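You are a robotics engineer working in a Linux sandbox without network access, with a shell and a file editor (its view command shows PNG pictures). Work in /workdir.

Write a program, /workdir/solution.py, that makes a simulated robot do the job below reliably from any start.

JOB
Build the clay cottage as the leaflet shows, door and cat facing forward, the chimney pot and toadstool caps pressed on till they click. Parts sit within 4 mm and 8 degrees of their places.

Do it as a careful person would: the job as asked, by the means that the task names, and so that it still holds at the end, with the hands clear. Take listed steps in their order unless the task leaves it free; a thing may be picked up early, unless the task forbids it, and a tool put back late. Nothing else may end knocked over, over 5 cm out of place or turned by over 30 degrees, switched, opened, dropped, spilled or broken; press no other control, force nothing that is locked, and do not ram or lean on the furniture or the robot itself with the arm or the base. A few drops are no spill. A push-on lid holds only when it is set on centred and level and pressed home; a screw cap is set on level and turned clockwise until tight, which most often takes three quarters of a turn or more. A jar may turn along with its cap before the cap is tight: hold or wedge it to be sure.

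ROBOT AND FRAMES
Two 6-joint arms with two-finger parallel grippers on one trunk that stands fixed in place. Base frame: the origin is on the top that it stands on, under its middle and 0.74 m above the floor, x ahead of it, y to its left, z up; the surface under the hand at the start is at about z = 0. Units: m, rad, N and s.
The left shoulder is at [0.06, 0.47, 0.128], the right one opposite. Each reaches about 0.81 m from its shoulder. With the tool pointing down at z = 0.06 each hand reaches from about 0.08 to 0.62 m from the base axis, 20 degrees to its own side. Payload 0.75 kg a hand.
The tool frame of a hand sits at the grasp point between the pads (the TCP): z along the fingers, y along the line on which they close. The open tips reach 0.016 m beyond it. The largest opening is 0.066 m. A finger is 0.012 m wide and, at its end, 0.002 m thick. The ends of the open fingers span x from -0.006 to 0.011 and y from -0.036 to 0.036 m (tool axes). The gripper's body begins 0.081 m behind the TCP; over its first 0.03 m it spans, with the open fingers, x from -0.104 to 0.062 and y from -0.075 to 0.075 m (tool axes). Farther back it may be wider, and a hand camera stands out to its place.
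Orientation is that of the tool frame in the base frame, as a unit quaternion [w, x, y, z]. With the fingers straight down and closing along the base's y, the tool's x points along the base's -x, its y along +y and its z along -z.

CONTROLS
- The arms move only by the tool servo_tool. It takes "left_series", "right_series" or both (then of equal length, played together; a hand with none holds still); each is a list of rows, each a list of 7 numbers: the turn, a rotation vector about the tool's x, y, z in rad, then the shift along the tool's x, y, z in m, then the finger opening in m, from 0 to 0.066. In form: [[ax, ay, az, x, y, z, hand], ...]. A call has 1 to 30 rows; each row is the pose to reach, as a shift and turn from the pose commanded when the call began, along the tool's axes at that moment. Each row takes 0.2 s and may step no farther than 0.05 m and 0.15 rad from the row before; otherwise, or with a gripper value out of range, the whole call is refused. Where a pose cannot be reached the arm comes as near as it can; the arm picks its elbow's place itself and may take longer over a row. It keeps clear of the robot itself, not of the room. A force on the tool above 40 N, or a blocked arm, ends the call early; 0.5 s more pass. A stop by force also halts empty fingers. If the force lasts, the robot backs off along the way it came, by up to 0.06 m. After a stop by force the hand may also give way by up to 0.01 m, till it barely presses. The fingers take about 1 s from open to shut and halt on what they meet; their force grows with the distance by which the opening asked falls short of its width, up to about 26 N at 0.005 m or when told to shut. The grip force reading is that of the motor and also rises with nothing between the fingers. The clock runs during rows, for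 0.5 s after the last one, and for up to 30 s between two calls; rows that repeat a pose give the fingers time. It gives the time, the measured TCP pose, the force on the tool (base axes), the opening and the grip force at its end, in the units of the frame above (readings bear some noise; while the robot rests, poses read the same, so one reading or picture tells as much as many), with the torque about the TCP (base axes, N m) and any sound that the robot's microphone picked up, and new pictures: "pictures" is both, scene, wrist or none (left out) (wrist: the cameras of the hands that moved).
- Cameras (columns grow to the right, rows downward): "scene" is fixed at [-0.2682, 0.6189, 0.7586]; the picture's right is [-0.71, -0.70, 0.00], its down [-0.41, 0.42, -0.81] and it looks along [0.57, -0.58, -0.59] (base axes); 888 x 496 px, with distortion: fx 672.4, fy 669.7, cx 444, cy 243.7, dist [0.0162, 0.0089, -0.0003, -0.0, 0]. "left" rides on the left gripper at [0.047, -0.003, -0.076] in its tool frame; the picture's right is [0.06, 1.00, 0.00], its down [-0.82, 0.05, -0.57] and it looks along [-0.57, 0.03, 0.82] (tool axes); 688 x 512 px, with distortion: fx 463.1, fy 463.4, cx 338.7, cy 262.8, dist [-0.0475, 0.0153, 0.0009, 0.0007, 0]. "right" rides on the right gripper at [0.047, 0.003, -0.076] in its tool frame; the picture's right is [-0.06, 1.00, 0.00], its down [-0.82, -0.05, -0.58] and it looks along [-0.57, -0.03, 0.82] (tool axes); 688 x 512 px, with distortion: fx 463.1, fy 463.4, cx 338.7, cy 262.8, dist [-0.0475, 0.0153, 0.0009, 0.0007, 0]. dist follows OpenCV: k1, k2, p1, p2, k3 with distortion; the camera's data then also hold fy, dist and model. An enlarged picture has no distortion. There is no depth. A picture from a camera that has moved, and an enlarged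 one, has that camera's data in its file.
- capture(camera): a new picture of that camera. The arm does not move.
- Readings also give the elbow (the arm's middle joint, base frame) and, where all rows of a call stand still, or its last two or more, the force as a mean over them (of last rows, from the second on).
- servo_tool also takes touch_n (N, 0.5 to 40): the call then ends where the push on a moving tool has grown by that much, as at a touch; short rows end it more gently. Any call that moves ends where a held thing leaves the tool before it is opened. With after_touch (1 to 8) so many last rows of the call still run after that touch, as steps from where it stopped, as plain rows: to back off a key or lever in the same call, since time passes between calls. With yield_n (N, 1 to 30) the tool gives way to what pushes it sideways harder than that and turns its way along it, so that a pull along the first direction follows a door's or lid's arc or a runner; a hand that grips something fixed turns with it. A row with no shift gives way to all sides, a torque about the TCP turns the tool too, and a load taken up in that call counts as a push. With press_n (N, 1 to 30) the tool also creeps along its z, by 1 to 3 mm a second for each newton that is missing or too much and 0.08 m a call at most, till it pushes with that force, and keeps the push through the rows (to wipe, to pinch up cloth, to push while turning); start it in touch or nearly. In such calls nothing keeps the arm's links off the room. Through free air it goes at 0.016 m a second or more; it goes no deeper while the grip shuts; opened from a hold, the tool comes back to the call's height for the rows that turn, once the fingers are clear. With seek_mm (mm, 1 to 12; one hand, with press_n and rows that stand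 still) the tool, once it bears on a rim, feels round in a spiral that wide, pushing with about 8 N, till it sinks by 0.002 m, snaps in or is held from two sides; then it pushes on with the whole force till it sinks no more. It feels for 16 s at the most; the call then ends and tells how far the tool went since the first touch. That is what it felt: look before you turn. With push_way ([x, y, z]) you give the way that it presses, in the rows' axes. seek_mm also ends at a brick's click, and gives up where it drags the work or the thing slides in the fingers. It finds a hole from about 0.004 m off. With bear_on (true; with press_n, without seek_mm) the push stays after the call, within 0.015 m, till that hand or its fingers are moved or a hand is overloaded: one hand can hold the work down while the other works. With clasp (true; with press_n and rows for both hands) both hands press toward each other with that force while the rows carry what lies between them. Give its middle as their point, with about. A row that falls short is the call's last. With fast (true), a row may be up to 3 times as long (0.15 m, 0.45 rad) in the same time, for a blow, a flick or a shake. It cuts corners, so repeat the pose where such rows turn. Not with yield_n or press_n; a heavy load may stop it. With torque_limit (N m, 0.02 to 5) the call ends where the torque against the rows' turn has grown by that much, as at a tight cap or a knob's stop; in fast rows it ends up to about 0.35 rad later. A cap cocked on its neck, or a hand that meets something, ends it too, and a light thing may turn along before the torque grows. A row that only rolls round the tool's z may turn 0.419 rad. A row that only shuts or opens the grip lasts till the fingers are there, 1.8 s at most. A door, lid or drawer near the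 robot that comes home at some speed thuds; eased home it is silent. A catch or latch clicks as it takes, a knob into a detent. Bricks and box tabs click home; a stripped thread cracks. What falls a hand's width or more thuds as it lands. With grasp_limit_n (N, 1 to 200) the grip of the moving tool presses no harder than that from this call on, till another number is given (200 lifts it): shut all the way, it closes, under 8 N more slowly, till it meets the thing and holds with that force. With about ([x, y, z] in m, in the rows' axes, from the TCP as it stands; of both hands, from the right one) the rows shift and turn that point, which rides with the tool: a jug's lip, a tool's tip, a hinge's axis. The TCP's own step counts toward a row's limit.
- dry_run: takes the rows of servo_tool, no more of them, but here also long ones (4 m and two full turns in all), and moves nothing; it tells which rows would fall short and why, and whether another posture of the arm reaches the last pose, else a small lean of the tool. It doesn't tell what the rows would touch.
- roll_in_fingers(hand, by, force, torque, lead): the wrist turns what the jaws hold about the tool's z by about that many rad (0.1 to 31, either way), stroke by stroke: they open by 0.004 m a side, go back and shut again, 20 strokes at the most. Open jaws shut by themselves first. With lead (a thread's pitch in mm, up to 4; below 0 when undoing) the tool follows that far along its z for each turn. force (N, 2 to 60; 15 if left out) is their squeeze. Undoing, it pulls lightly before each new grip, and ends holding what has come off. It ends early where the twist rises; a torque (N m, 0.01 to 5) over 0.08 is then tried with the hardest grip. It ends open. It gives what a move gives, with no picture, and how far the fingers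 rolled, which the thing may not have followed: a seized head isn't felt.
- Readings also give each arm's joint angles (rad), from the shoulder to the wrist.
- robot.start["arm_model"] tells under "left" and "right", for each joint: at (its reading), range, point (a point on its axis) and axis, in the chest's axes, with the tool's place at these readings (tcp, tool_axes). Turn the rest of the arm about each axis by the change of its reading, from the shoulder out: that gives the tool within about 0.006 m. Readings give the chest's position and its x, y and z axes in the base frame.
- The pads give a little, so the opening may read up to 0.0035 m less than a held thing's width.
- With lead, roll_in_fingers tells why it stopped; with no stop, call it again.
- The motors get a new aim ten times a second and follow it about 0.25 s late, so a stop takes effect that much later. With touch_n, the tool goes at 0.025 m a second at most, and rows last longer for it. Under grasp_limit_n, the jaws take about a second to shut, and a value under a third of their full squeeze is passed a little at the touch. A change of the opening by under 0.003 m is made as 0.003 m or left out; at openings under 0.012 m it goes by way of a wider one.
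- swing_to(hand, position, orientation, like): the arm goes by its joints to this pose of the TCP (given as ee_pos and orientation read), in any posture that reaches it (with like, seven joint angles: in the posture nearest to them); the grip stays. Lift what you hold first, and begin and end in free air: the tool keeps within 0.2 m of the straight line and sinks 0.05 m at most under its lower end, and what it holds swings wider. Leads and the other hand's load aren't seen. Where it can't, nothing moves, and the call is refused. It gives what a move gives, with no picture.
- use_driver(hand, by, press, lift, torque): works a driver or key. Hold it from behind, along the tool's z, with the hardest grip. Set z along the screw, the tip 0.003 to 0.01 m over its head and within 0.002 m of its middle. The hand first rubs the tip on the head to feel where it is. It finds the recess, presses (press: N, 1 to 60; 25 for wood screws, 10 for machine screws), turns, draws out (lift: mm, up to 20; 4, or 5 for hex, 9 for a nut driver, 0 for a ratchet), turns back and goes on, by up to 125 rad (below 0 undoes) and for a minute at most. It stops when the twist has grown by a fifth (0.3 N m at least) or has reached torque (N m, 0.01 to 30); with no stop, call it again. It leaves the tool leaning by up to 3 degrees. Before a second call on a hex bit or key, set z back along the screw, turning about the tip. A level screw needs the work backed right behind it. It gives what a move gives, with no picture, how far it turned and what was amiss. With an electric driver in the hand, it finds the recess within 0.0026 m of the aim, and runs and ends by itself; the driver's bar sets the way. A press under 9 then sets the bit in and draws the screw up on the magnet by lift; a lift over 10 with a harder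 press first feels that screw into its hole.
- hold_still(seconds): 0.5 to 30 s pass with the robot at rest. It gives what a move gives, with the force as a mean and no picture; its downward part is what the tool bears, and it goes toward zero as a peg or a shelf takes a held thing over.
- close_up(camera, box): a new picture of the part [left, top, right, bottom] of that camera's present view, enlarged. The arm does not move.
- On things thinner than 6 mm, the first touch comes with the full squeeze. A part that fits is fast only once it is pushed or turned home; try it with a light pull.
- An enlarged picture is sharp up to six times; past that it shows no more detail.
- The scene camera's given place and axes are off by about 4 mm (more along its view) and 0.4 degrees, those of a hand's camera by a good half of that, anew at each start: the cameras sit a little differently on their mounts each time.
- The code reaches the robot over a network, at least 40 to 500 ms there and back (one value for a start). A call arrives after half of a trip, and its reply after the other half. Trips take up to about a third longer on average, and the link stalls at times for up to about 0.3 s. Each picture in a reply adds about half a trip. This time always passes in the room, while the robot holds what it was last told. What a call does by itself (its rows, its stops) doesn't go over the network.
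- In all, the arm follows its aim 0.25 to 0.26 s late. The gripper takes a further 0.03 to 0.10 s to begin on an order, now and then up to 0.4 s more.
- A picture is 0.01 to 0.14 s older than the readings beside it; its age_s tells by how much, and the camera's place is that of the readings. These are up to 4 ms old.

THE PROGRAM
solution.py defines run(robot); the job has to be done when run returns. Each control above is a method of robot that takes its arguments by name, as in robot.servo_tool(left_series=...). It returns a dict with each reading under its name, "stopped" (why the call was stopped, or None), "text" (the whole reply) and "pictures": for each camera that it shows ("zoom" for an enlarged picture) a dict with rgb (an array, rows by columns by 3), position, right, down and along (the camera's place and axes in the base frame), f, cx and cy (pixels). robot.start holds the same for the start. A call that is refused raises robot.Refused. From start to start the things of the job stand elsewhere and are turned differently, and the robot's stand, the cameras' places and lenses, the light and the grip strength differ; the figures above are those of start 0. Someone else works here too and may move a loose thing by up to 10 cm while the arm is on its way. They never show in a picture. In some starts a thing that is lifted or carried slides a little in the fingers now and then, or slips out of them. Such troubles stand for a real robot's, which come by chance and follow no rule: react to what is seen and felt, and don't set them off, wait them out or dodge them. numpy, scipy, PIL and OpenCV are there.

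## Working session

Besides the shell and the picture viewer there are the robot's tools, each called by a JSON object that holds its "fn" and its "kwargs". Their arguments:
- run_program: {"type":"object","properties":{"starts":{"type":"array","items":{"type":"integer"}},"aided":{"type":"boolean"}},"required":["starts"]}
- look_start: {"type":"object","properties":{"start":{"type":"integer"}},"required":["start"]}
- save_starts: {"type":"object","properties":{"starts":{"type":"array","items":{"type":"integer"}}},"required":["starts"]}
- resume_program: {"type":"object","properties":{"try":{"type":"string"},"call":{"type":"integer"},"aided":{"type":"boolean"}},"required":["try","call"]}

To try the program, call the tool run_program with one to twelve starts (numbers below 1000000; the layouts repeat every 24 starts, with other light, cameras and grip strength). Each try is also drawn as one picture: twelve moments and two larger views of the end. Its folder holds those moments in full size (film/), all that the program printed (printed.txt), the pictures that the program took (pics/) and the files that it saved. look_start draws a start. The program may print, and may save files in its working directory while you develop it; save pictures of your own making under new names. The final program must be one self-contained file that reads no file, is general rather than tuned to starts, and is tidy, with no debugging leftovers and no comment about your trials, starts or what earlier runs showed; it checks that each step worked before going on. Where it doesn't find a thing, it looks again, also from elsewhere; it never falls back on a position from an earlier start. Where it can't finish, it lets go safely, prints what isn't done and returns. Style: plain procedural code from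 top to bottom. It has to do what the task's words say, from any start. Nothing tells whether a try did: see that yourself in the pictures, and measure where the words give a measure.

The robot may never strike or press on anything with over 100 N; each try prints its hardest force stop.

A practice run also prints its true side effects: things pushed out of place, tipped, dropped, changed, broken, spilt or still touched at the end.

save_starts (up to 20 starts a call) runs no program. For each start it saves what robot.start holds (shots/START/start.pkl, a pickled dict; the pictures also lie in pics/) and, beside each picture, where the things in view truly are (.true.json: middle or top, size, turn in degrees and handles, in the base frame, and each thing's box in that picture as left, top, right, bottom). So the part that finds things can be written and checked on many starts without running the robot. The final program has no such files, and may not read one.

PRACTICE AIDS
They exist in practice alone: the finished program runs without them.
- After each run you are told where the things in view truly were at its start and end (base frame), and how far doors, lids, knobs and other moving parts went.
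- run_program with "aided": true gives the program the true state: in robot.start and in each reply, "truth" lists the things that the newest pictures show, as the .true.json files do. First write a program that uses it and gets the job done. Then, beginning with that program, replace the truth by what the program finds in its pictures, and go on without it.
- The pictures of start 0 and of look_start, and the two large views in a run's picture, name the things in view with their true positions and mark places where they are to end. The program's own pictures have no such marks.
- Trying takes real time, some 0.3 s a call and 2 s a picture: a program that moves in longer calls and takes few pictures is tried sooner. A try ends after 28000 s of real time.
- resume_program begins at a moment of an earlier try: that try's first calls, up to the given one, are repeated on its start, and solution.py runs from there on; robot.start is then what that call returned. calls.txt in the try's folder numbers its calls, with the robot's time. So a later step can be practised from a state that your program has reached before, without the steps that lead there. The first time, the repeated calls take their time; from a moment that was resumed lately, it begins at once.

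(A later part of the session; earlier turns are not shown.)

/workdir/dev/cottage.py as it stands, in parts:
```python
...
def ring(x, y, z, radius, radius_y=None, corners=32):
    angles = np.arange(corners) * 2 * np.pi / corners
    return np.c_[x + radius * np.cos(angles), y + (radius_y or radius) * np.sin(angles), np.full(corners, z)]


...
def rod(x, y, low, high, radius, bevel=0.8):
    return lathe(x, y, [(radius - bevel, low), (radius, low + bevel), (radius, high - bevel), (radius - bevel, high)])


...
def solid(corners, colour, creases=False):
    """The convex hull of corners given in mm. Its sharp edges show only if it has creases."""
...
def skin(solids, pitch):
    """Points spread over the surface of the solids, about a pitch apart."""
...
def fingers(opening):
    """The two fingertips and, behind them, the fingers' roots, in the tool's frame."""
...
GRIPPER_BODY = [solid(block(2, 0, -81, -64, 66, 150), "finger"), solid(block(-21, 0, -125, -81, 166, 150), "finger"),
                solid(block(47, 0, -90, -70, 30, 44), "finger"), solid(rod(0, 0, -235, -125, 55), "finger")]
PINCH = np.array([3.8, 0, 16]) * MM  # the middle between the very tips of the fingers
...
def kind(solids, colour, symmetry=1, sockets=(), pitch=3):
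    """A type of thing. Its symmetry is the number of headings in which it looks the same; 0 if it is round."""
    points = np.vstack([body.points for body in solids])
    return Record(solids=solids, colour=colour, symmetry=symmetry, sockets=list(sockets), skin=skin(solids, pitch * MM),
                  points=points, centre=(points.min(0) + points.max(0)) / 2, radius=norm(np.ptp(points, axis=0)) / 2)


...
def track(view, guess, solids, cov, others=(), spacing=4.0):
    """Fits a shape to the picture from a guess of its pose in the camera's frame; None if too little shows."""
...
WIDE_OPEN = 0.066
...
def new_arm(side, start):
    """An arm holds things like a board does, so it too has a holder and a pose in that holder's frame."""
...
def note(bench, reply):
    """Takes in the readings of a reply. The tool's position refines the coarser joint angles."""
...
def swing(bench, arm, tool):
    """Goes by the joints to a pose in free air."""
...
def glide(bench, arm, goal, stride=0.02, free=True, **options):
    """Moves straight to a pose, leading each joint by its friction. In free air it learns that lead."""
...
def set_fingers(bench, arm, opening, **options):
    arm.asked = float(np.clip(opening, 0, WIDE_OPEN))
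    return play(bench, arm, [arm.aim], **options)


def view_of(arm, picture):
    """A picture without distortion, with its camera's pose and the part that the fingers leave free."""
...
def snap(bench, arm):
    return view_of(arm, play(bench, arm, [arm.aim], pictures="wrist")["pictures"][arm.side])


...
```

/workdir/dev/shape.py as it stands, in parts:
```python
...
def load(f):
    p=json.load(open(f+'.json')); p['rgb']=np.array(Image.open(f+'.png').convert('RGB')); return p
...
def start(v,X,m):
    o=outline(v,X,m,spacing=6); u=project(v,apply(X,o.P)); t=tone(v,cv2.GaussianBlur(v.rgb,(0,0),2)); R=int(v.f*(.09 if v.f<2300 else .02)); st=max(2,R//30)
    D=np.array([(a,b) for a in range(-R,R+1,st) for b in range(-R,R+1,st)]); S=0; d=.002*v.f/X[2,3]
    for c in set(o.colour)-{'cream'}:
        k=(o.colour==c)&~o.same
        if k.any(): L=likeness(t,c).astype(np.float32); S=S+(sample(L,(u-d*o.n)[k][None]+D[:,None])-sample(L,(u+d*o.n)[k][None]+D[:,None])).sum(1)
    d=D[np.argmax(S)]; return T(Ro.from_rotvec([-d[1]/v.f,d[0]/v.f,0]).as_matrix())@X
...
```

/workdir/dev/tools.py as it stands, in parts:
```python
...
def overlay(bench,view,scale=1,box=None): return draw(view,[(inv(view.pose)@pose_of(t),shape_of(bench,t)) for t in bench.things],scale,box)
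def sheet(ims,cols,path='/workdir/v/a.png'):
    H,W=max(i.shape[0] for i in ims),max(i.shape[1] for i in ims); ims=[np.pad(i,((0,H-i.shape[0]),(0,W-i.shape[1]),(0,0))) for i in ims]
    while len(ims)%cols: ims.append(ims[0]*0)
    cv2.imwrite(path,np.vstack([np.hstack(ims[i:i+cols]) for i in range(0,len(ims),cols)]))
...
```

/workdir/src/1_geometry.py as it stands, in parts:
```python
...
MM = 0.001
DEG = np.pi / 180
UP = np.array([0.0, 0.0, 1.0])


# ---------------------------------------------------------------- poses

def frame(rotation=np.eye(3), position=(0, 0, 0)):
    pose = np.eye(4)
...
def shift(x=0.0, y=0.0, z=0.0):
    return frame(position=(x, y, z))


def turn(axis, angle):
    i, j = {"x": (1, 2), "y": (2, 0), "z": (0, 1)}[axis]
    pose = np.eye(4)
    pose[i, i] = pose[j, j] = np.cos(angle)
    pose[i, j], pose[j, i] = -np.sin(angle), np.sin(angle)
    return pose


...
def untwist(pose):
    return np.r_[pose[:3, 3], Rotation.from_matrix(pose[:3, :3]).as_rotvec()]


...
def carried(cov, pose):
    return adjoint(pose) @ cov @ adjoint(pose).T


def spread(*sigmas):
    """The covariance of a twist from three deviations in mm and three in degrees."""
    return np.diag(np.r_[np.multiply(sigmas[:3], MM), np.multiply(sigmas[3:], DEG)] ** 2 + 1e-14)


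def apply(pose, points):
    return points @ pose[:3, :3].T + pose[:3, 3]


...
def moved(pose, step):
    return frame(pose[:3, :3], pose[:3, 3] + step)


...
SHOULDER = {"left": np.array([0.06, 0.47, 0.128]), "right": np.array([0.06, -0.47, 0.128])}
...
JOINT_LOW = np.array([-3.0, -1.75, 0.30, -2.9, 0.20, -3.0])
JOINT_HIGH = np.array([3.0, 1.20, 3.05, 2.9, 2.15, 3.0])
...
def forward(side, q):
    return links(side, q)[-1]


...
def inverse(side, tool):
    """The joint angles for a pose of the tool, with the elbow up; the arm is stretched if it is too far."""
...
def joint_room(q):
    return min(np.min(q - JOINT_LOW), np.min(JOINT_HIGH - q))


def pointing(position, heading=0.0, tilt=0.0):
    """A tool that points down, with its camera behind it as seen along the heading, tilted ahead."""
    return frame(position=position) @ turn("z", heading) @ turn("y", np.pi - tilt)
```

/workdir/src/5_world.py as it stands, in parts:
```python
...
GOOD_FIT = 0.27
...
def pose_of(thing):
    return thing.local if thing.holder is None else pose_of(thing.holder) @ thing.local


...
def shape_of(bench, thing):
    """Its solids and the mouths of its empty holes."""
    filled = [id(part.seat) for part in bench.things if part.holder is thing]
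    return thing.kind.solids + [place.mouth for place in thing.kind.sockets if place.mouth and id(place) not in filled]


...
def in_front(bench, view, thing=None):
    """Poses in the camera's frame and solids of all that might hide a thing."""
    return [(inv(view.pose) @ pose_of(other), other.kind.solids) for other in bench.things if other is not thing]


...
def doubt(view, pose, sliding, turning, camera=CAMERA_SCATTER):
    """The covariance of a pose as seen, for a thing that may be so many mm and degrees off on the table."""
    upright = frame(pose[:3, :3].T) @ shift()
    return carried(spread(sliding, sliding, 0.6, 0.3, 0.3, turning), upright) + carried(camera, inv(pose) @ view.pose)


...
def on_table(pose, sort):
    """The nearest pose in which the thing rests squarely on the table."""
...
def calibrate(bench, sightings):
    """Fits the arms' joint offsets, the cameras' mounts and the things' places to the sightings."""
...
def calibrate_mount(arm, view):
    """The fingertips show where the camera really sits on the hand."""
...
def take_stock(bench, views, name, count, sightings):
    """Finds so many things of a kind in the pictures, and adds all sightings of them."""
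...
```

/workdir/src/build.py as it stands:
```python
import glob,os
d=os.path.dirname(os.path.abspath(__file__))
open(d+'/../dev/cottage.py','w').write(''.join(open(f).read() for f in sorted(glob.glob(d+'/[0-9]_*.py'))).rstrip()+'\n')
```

View /workdir/v/a.png

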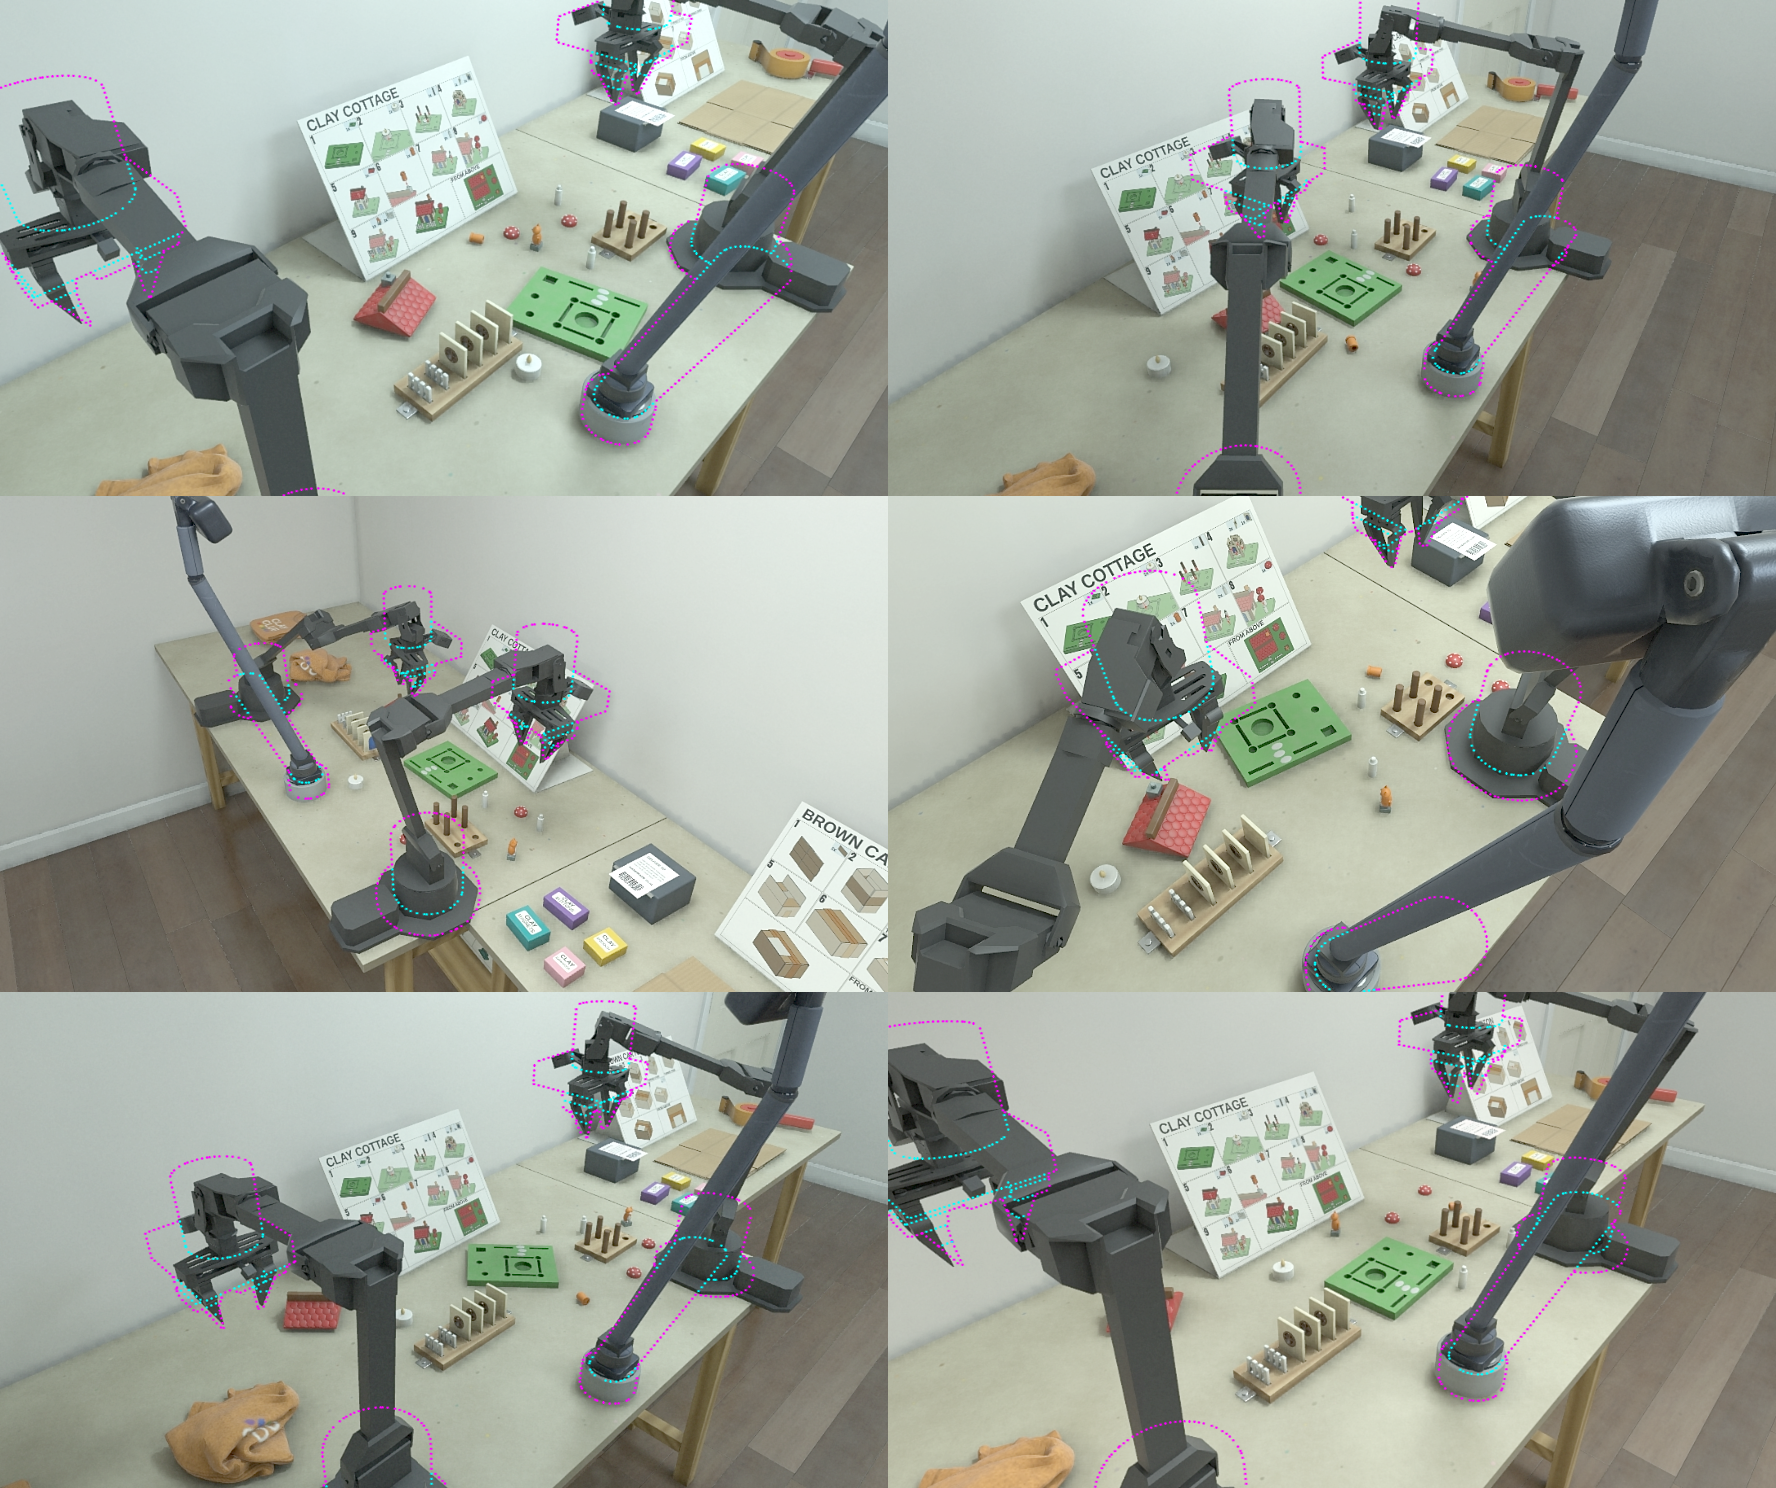

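```bash
cd /workdir/src; cat >> 5_world.py <<'E'
def observe(bench, view, thing, sliding=2.0, turning=1.5):
    """Brings the pose of a thing that stands on the table up to date from a picture; returns the fit, or None."""
    pose = on_table(thing.local, thing.kind)
    fit = track(view, inv(view.pose) @ pose, shape_of(bench, thing), doubt(view, pose, sliding, turning), in_front(bench, view, thing))
    if fit and fit.score > GOOD_FIT:
        thing.local = view.pose @ fit.seen
        return fit
    return None


def observe_load(bench, view, loose=1.0):
    """Brings the pose of the held part in the fingers up to date from a picture; returns the fit, or None."""
    arm, part = view.arm, view.arm.load
    cov = carried(spread(*np.multiply(loose, (1.0, 0.3, 1.0, 1.0, 3.0, 1.0))), inv(part.local) @ shift(*PINCH))
    whole = Record(**{**vars(view), "free": np.ones_like(view.free)})
    others = in_front(bench, view, part) + [(inv(arm.mount), fingers(arm.opening))]
    fit = track(whole, inv(arm.mount) @ part.local, part.kind.solids, cov, others, 3.0)
    if fit and fit.score > GOOD_FIT:
        part.local = arm.mount @ fit.seen
        return fit
    return None


E
cat > 6_plans.py <<'E'
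# ---------------------------------------------------------------- grips and free ways

def grips(height, width, headings, tilts, cost=0.0, at=(0, 0)):
    """Ways to hold a part: the tool's pose in the part's frame, with the fingertips at this height."""
    return [Record(width=width * MM, cost=cost + (tilt / 25) ** 2,
                   tool=shift(at[0] * MM, at[1] * MM, height * MM) @ turn("z", heading * DEG) @ turn("y", np.pi - tilt * DEG) @ shift(*-PINCH))
            for heading in headings for tilt in tilts]


TILTS = (0, -10, 10, -20, 20, -30, 30)
GRIPS = {
    "light": grips(11, 38, [0], TILTS[:5]),
    "log": grips(46, 14, [0], TILTS),
    "wall": grips(59, 6, [0], TILTS),
    "door": grips(59, 6, [0, 180], TILTS),
    "roof": grips(46, 12, [0, 180], TILTS, at=(1, 0)),
    "pot": grips(13, 17, [0], (-80, -70, -60, 60, 70, 80), -8),
    "stem": grips(25, 14, [0], TILTS),
    "cap": grips(2.5, 31, [0], TILTS[:5]),
    "cat": grips(20, 19, [90, 270], TILTS, at=(0, -0.8)),
    "fence": grips(27, 5.3, [0], TILTS),
}

ROBOT_SKIN = skin([solid(rod(0, 0, 0, 38, 50), "finger"), solid(rod(0, 0, 38, 85, 38), "finger"),
                   solid(np.vstack([ring(0, 0, 60, 27), ring(-110, 0, 480, 27)]), "finger")]
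                  + [solid(rod(60, y, low, high, radius), "finger")
                     for y in (-470, 470) for low, high, radius in ((0, 22, 108), (22, 85, 72), (85, 170, 55))], 0.012)


def obstacles(bench, *ignored):
    """Points on all that the hand must stay clear of."""
    return np.vstack([ROBOT_SKIN] + [apply(pose_of(thing), thing.kind.skin) for thing in bench.things
                                     if not any(thing is other for other in ignored)])


def hand_shape(opening, load=None):
    """The solids of the hand, each with the room that it needs beyond that of the fingertips."""
    solids = [(body, np.eye(4), room * MM) for body, room in zip(fingers(opening) + GRIPPER_BODY, (0, 0, 2, 2, 2, 2, 3, 3, 3, 6))]
    return solids + [(body, load.local, 0) for body in (load.kind.solids if load else []) if not body.flat]


def clearance(tool, shape, points):
    """About how far the hand is from the table and the points, up to 30 mm."""
    least = 0.03
    points = apply(inv(tool), points[np.sum((points - apply(tool, -0.07 * UP)) ** 2, 1) < 0.22 ** 2])
    for body, pose, room in shape:
        least = min(least, apply(tool @ pose, body.points)[:, 2].min() + 0.003 - room)
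        near = points[np.sum((points - apply(pose, body.centre)) ** 2, 1) < (body.radius + 0.03) ** 2]
        if len(near):
            least = min(least, (apply(inv(pose), near) @ body.planes[:, :3].T + body.planes[:, 3]).max(1).min() - room)
    return least


def stance_cost(arm, tool, shape, points):
    """How awkward it is to work with the tool at this pose, and to come and go."""
    poses = [tool, tool @ shift(z=-0.02), tool @ shift(z=-0.05), moved(tool, 0.02 * UP), moved(tool, 0.05 * UP)]
    if abs(tool[2, 1]) > 0.12 or tool[2, 2] > 0:
        return np.inf
    angles = [inverse(arm.side, pose) for pose in poses]
    room = min(joint_room(q - arm.offsets) for q in angles)
    if room < 0.06 or np.ptp(angles, axis=0).max() > 1:
        return np.inf
    gap = min(clearance(pose, shape, points) for pose in poses)
    return np.inf if gap < 0.0015 else 0.012 / gap + 0.25 / room + 0.05 * angles[0][5] ** 2


def variants(sort):
    """The turns about its own axis that leave a part as it was."""
    count = sort.symmetry or 24
    return [turn("z", 2 * np.pi * k / count) for k in range(count)]


def best_stance(arm, sort, pose, tool, shape, points):
    """The cost and the equivalent pose of the part at which a grip is least awkward."""
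    return min(((stance_cost(arm, pose @ spin @ tool, shape, points), pose @ spin) for spin in variants(sort)), key=lambda item: item[0])


def plan_carry(bench, arm, part, start, goal):
    """The best grip with which an arm can take a part from one pose to another, or None."""
    points, best = obstacles(bench, part), None
    for grip in sorted(GRIPS[part.name], key=lambda grip: grip.cost):
        if best and grip.cost + 1.5 > best.cost:
            break
        taking, pose = best_stance(arm, part.kind, start, grip.tool, hand_shape(grip.width + 0.012), points)
        if taking < np.inf:
            cost = grip.cost + taking + best_stance(arm, part.kind, goal, grip.tool, hand_shape(grip.width + 0.007), points)[0]
            if cost < (best.cost if best else np.inf):
                best = Record(arm=arm, grip=grip, spin=inv(start) @ pose, cost=cost)
    return best


def travel(bench, arm, goal):
    """Takes the hand to a pose in free air, over the things that are in the way."""
    shape, points = hand_shape(arm.asked if not arm.load else arm.opening, arm.load), obstacles(bench, arm.load)
    ends = [inverse(arm.side, pose) for pose in (arm.local, goal)]
    margin = min(0.018, *[clearance(pose, shape, points) - 0.002 for pose in (arm.local, goal)])
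    ways = [[]]
    for height in (0.10, 0.13, 0.16, 0.19, 0.22, 0.26, 0.30):
        raised = [inverse(arm.side, moved(pose, (height - pose[2, 3]) * UP)) for pose in (arm.local, goal) if pose[2, 3] < height - 0.01]
        ways.append([np.clip(q, JOINT_LOW + 0.06, JOINT_HIGH - 0.06) for q in raised])
    ways += [way[:1] + [np.array([(ends[0][0] + ends[1][0]) / 2, -0.35, 1.75, 0, 1.7, (ends[0][5] + ends[1][5]) / 2])] + way[1:] for way in ways[3:]]
    for way in ways:
        legs = list(zip([ends[0]] + way, way + [ends[1]]))
        steps = [(a + (b - a) * part, min(k + part, len(legs) - k - part)) for k, (a, b) in enumerate(legs)
                 for part in np.linspace(0, 1, int(np.abs(b - a).max() / 0.05) + 3)]
        if all(clearance(forward(arm.side, q), shape, points) > margin for q, _ in steps):
            try:
                for _, q in legs:
                    swing(bench, arm, forward(arm.side, q))
                return
            except bench.robot.Refused:
                continue
    raise Trouble("there is no free way for the " + arm.side + " hand")


E
python3 - <<'E'
s=open('1_geometry.py').read()
s=s.replace('''UP = np.array([0.0, 0.0, 1.0])
''','''UP = np.array([0.0, 0.0, 1.0])


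class Trouble(Exception):
    """A step did not work out."""
''')
open('1_geometry.py','w').write(s)
E
cat > 7_handling.py <<'E'
# ---------------------------------------------------------------- taking stock

KIT = {"lawn": 1, "rack": 1, "stand": 1, "roof": 1, "leaflet": 1, "cap": 2, "cat": 1, "pot": 1, "light": 1, "stem": 2}
# Where each camera looks to see its side of the table: x, y, distance, heading and tilt.
SURVEY = {
    "left": [(0.43, 0.22, 0.36, -10, -5), (0.40, 0.02, 0.36, -45, 0), (0.24, 0.08, 0.30, -110, -10),
             (0.10, 0.16, 0.34, -70, -20), (0.24, 0.10, 0.28, -20, 5)],
    "right": [(0.42, -0.46, 0.36, 0, -15), (0.38, -0.31, 0.34, 50, -15), (0.22, -0.42, 0.32, -15, -20), (0.18, -0.31, 0.30, 70, -10),
              (0.05, -0.24, 0.34, 120, -15), (0.23, -0.13, 0.32, 100, 5), (0.22, 0.03, 0.34, 65, 10), (0.28, -0.17, 0.30, 10, -20),
              (0.44, -0.14, 0.36, 45, 0)],
}


def viewpoint(arm, target, distance, heading, tilt):
    """The pose of the tool from which its camera sees a point just above the gap between the fingers."""
    tool = pointing((0, 0, 0), heading, tilt)
    return moved(tool, target - apply(tool @ arm.mount, np.array([0, -0.14, 1]) * distance))


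def park(bench, arm):
    travel(bench, arm, pointing((0.28, SHOULDER[arm.side][1], 0.26)))


def survey(bench):
    views, sightings = [], []
    for side, arm in bench.arms.items():
        calibrate_mount(arm, view_of(arm, bench.robot.start["pictures"][side]))
        for x, y, distance, heading, tilt in SURVEY[side]:
            swing(bench, arm, viewpoint(arm, np.array([x, y, 0]), distance, heading * DEG, tilt * DEG))
            views.append(snap(bench, arm))
        swing(bench, arm, pointing((0.28, SHOULDER[side][1], 0.26)))
    for name, count in KIT.items():
        take_stock(bench, views, name, count, sightings)
    calibrate(bench, sightings)


# ---------------------------------------------------------------- picking and placing

def base_of(thing):
    """The thing on the table that carries this one."""
    return thing if thing.holder is None else base_of(thing.holder)


def settle(bench, arm, goal, tolerance, point=PINCH):
    """Glides to a pose until a point of the tool is that near its place."""
    for _ in range(4):
        glide(bench, arm, goal)
        if norm(apply(arm.local, point) - apply(goal, point)) < tolerance:
            break


def pick(bench, part, plan):
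    arm, grip = plan.arm, plan.grip
    if arm.asked < WIDE_OPEN:
        set_fingers(bench, arm, WIDE_OPEN)
    tool = pose_of(part) @ plan.spin @ grip.tool
    shape, points = hand_shape(WIDE_OPEN), obstacles(bench)
    back = next(back for back in np.arange(0.04, 0.2, 0.01) if clearance(tool @ shift(z=-back), shape, points) > 0.015)
    travel(bench, arm, tool @ shift(z=-back))
    view = snap(bench, arm)
    fit = observe(bench, view, base_of(part))
    tool = pose_of(part) @ plan.spin @ grip.tool
    set_fingers(bench, arm, grip.width + 0.012)
    glide(bench, arm, tool @ shift(z=-0.015))
    settle(bench, arm, tool, 0.001)
    set_fingers(bench, arm, 0)
    local = inv(arm.local) @ pose_of(part) @ plan.spin
    centred = inv(grip.tool)
    local = moved(centred, (apply(local, apply(grip.tool, PINCH)) - PINCH) * [1, 0, 1])
    part.holder, part.local, part.seat, arm.load = arm, local, None, part
    glide(bench, arm, moved(arm.local, 0.02 * UP), 0.006, free=False)
    glide(bench, arm, moved(arm.local, 0.025 * UP))


E
python3 build.py
cat >> ../dev/tools.py <<'E'
class Log:
    """robot proxy: records calls"""
    def __init__(s,r): s.r=r; s.start=r.start; s.Refused=r.Refused; s.calls=[]; s.last=r.start
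    def __getattr__(s,n):
        f=getattr(s.r,n)
        def g(**k):
            r=f(**k); s.calls.append((n,k,{a:b for a,b in r.items() if a!='pictures'}))
            if 'clock' in r: s.last=r
            if r.get('stopped'): print('   STOPPED',n,r['stopped'])
            return r
        return g
def mkbench(robot):
    b=Record(robot=Log(robot),arms={s:new_arm(s,robot.start) for s in('left','right')},things=[]); note(b,robot.start); return b
def save(bench,path):
    pickle.dump((bench.arms,bench.things,len(bench.robot.calls)),open(path,'wb'))
def mm(x): return (np.asarray(x)*1000).round(2)
def named(b,n): return [t for t in b.things if t.name==n]
E
cat > /workdir/solution.py <<'E'
import sys; sys.path.insert(0,'/workdir/dev')
from tools import *
def run(robot):
    b=mkbench(robot); survey(b); arm=b.arms['right']; lawn=named(b,'lawn')[0]; ims=[]; V=[]
    def look(tag):
        v=snap(b,arm); f=observe(b,v,lawn); g=observe_load(b,v); V.append((tag,v))
        e=inv(lawn.local@seat.seat)@pose_of(part)
        print(tag,'lawn',f and round(f.score,2),'part',g and round(g.score,2),'foot',mm(e[:3,3]),'tilt',np.degrees(e[:2,2]).round(1),'inhand',mm(untwist(inv(L0)@part.local)))
        if len(ims)<12: ims.append(overlay(b,v,1,(0,0,688,300)))
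    try:
      for name,si,rim in (('log',1,.011),('door',5,.011),('light',0,.011)):
        part=named(b,name)[0]; seat=lawn.kind.sockets[si]
        plan=plan_carry(b,arm,part,pose_of(part),lawn.local@seat.seat); print(name,plan and plan.cost)
        if not plan: continue
        pick(b,part,plan); print('opening',arm.opening,b.robot.last['right_gripper_force']); L0=part.local.copy()
        c,goal=best_stance(arm,part.kind,lawn.local@seat.seat,inv(part.local),hand_shape(arm.opening+.007),obstacles(b,part)); spin=inv(lawn.local@seat.seat)@goal
        at=lambda z,x=0,y=0: lawn.local@seat.seat@spin@shift(x,y,z)@inv(part.local)
        travel(b,arm,at(.04)); look('high')
        settle(b,arm,at(rim+.005),.0005,part.local[:3,3]); look('low')
        for off in ((0,0),(0,.001),(.001,0),(0,-.0017),(-.0017,0),(0,0)):
            settle(b,arm,at(rim+.004,*off),.0004,part.local[:3,3]); e0=(inv(lawn.local@seat.seat@spin)@pose_of(part))[:3,3]
            r=glide(b,arm,at(rim-.006,*off),.002,free=False); e=(inv(lawn.local@seat.seat@spin)@pose_of(part))[:3,3]
            print(' try',mm(off),'from',mm(e0),'to',mm(e),r['right_wrist_force'])
            glide(b,arm,moved(arm.local,(rim+.005-e[2])*UP),.003,free=False); look(' after')
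        settle(b,arm,at(rim+.004),.0004,part.local[:3,3]); glide(b,arm,at(.002),.002,free=False); look('in')
        set_fingers(b,arm,arm.opening+.008); part.holder,part.local,part.seat,arm.load=lawn,seat.seat,seat,None
        glide(b,arm,moved(arm.local,.05*UP))
    finally:
        if ims: sheet(ims,3,'sheet.png')
        pickle.dump(b.robot.calls,open('calls.pkl','wb')); pickle.dump(V,open('V.pkl','wb'))
E
```

```text
(no output)
```

{"fn": "run_program", "kwargs": {"starts": [0]}}

```text
start 0: the program ran to its end; ended at 248 s after 161 calls; force stops 0; side effects: none; picture: runs/013_start0/film.png
truly, at the start (base frame, m): cottage lawn middle [0.162, -0.131, 0.008], turned 13.0 degrees; battery tea light middle [0.14, 0.02, 0.018], turned 72.0 degrees; blue door wall middle [0.215, 0.004, 0.039], turned 0.0 degrees; window wall middle [0.215, 0.039, 0.039], turned 0.0 degrees; window wall middle [0.215, 0.073, 0.039], turned 0.0 degrees; window wall middle [0.215, 0.107, 0.039], turned 0.0 degrees; corner log middle [0.196, -0.346, 0.039], turned -90.0 degrees; corner log middle [0.196, -0.39, 0.039], turned -90.0 degrees; corner log middle [0.244, -0.346, 0.039], turned -90.0 degrees; corner log middle [0.244, -0.39, 0.039], turned -90.0 degrees; cottage roof middle [0.383, 0.071, 0.028], turned -69.0 degrees; toadstool stem middle [0.392, -0.391, 0.023], turned 164.0 degrees; toadstool stem middle [0.221, -0.26, 0.023], turned 39.0 degrees; picket fence middle [0.215, 0.175, 0.024], turned 0.0 degrees; picket fence middle [0.215, 0.141, 0.024], turned 0.0 degrees; cat figure middle [0.329, -0.238, 0.026], turned 105.0 degrees
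truly, at the end (base frame, m): cottage lawn middle [0.162, -0.131, 0.008], turned 13.0 degrees; battery tea light middle [0.14, 0.02, 0.018], turned 72.0 degrees; blue door wall middle [0.142, -0.159, 0.039], turned 13.0 degrees; window wall middle [0.215, 0.039, 0.039], turned 0.0 degrees; window wall middle [0.215, 0.073, 0.039], turned 0.0 degrees; window wall middle [0.215, 0.107, 0.039], turned 0.0 degrees; corner log middle [0.107, -0.166, 0.039], turned -106.0 degrees; corner log middle [0.196, -0.39, 0.039], turned -90.0 degrees; cottage roof middle [0.383, 0.071, 0.028], turned -69.0 degrees; toadstool stem middle [0.392, -0.391, 0.023], turned 164.0 degrees; toadstool stem middle [0.221, -0.26, 0.023], turned 39.0 degrees; picket fence middle [0.215, 0.175, 0.024], turned 0.0 degrees; picket fence middle [0.215, 0.141, 0.024], turned 0.0 degrees; cat figure middle [0.329, -0.238, 0.026], turned 105.0 degrees; chimney pot middle [0.421, -0.173, 0.009], turned -154.0 degrees; toadstool cap middle [0.332, -0.35, 0.009], turned -175.0 degrees
 [0.9 1.3] inhand [-1.55 -0.11  1.1  -3.08 27.42  0.31]
 try [1. 0.] from [ 1.18  0.04 15.23] to [ 4.33 -0.92  9.44] [-0.2, 1.8, 16.1]
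 after lawn 0.77 part 0.52 foot [ 1.23  0.5  17.15] tilt [1.2 3.1] inhand [-4.63  0.24  1.51  4.02 90.74  0.59]
 try [ 0.  -1.7] from [-0.35 -1.28 15.61] to [ 2.26 -1.33  9.94] [-1.1, -0.2, 12.7]
 after lawn 0.78 part 0.51 foot [ 0.46 -1.54 17.06] tilt [0.9 3.6] inhand [ -8.02   0.16   2.06   2.68 163.26  -0.18]
 try [-1.7  0. ] from [-1.36  0.69 15.95] to [ 1.6  -0.78  9.84] [0.4, -0.1, 13.4]
 after lawn 0.77 part 0.51 foot [ 0.18 -2.33 16.97] tilt [0.4 3. ] inhand [-11.22   0.09   2.89   1.28 232.56  -0.47]
 try [0 0] from [ 0.27 -0.77 15.64] to [ 4.65 -0.9   9.44] [0.0, 0.8, 13.5]
 after lawn 0.76 part 0.48 foot [ 0.8  -1.01 17.4 ] tilt [1.  4.8] inhand [-16.24  -0.05   5.06  -1.97 341.77   0.51]
in lawn 0.76 part 0.45 foot [0.25 1.9  3.76] tilt [0.6 0.6] inhand [-17.1    0.31   6.     5.97 361.75  -0.17]
door 2.13556364642031
opening 0.005 26.4
high lawn 0.74 part 0.63 foot [ 2.36  0.96 38.82] tilt [0.2 0.1] inhand [ 0.79  0.3   0.14  4.57  3.17 -1.2 ]
low lawn 0.73 part 0.69 foot [ 1.1   1.26 16.79] tilt [-0.4 -0.1] inhand [ 1.03  0.04 -0.04  0.98 -0.2  -3.76]
 try [0 0] from [-0.6   0.12 16.95] to [0.62 0.59 8.83] [0.2, -0.2, 10.8]
 after lawn 0.73 part 0.7 foot [-0.06 -1.62 16.25] tilt [1.3 0.3] inhand [ -0.01  -0.79  -0.55 -11.16  21.82   1.29]
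 try [0. 1.] from [-0.52  0.13 14.  ] to [0.05 2.14 9.02] [-1.3, -2.0, 14.3]
 after lawn 0.72 part 0.68 foot [ 0.29  2.   16.22] tilt [-0.3 -0.5] inhand [  0.21  -0.77  -0.76 -10.84  18.72  -3.84]
 try [1. 0.] from [ 1.23  0.92 15.01] to [ 2.03 -0.09  6.17] [0.4, 1.2, 2.7]
 after lawn 0.73 part 0.69 foot [ 0.98  0.3  16.75] tilt [ 0.8 -0.3] inhand [-0.8  -0.36 -0.39 -4.84 34.3  -4.44]
 try [ 0.  -1.7] from [-0.36 -1.61 14.68] to [ 0.79 -0.81  6.49] [0.9, 1.7, 2.4]
 after lawn 0.73 part 0.7 foot [ 0.82 -0.06 16.74] tilt [-0.2 -0.5] inhand [-1.03  0.1  -0.1   2.   35.13 -4.16]
 try [-1.7  0. ] from [-2.29 -0.86 15.11] to [-0.29  1.19  8.68] [0.8, -1.1, 12.8]
 after lawn 0.72 part 0.72 foot [-1.21  0.18 15.86] tilt [0.5 0.3] inhand [-2.05 -0.54 -0.42 -7.57 52.75  0.81]
 try [0 0] from [ 0.13 -1.06 14.71] to [-0.25  0.42  8.43] [0.7, 0.0, 10.5]
 after lawn 0.73 part 0.71 foot [-1.96 -0.34 16.64] tilt [ 1.6 -0.2] inhand [-3.67 -0.57 -0.06 -7.82 79.53 -1.16]
in lawn 0.73 part 0.69 foot [-0.78 -0.6   2.3 ] tilt [1.2 0.2] inhand [ -5.52  -0.62   0.98  -9.8  105.39  -4.94]
light None
```

```bash
cd /workdir; head -12 runs/013_start0/printed.txt; ls -la --time-style=full-iso runs/013_start0 | head -20
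```

```text
log 2.0867305226304262
opening 0.0126 26.1
high lawn 0.76 part 0.53 foot [-0.19 -3.53 41.69] tilt [-1.1  0.3] inhand [ -0.08  -0.76   0.46 -16.09  -0.9   -0.29]
low lawn 0.77 part 0.47 foot [ 0.99  0.27 16.94] tilt [ 0.  -0.3] inhand [ -0.19  -0.67   0.91 -14.33  -5.02  -0.44]
 try [0 0] from [ 0.22  0.11 15.02] to [ 0.88 -0.03  4.64] [0.3, -0.2, 3.1]
 after lawn 0.76 part 0.47 foot [ 0.58  0.7  16.74] tilt [ 0.4 -0.1] inhand [ -0.22  -0.49   0.87 -11.02  -4.03  -0.41]
 try [0. 1.] from [-0.89  0.87 14.89] to [ 2.42 -0.04  6.12] [2.2, 3.2, 1.7]
 after lawn 0.77 part 0.5 foot [ 0.21  0.02 17.55] tilt [0.9 1.3] inhand [-1.55 -0.11  1.1  -3.08 27.42  0.31]
 try [1. 0.] from [ 1.18  0.04 15.23] to [ 4.33 -0.92  9.44] [-0.2, 1.8, 16.1]
 after lawn 0.77 part 0.52 foot [ 1.23  0.5  17.15] tilt [1.2 3.1] inhand [-4.63  0.24  1.51  4.02 90.74  0.59]
 try [ 0.  -1.7] from [-0.35 -1.28 15.61] to [ 2.26 -1.33  9.94] [-1.1, -0.2, 12.7]
 after lawn 0.78 part 0.51 foot [ 0.46 -1.54 17.06] tilt [0.9 3.6] inhand [ -8.02   0.16   2.06   2.68 163.26  -0.18]
total 104164
drwxr-xr-x  4 agent agent      4096 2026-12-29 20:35:29.006006967 +0000 .
drwxr-xr-x 22 agent agent      4096 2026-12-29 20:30:57.489993987 +0000 ..
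-rw-r--r--  1 agent agent 101460974 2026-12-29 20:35:21.150006592 +0000 V.pkl
-rw-r--r--  1 agent agent    326338 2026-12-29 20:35:21.092632324 +0000 calls.pkl
-rw-r--r--  1 agent agent      3497 1970-01-01 00:00:00.000000000 +0000 calls.txt
drwxr-xr-x  2 agent agent      4096 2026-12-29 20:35:28.990006967 +0000 film
-rw-r--r--  1 agent agent   1358774 1970-01-01 00:00:00.000000000 +0000 film.png
drwxr-xr-x  2 agent agent      4096 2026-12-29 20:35:15.089237049 +0000 pics
-rw-r--r--  1 agent agent      3106 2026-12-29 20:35:21.010006585 +0000 printed.txt
-rw-r--r--  1 agent agent   3485278 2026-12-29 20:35:21.090006589 +0000 sheet.png
-rw-r--r--  1 agent agent      2221 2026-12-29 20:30:57.492395010 +0000 solution.py
```

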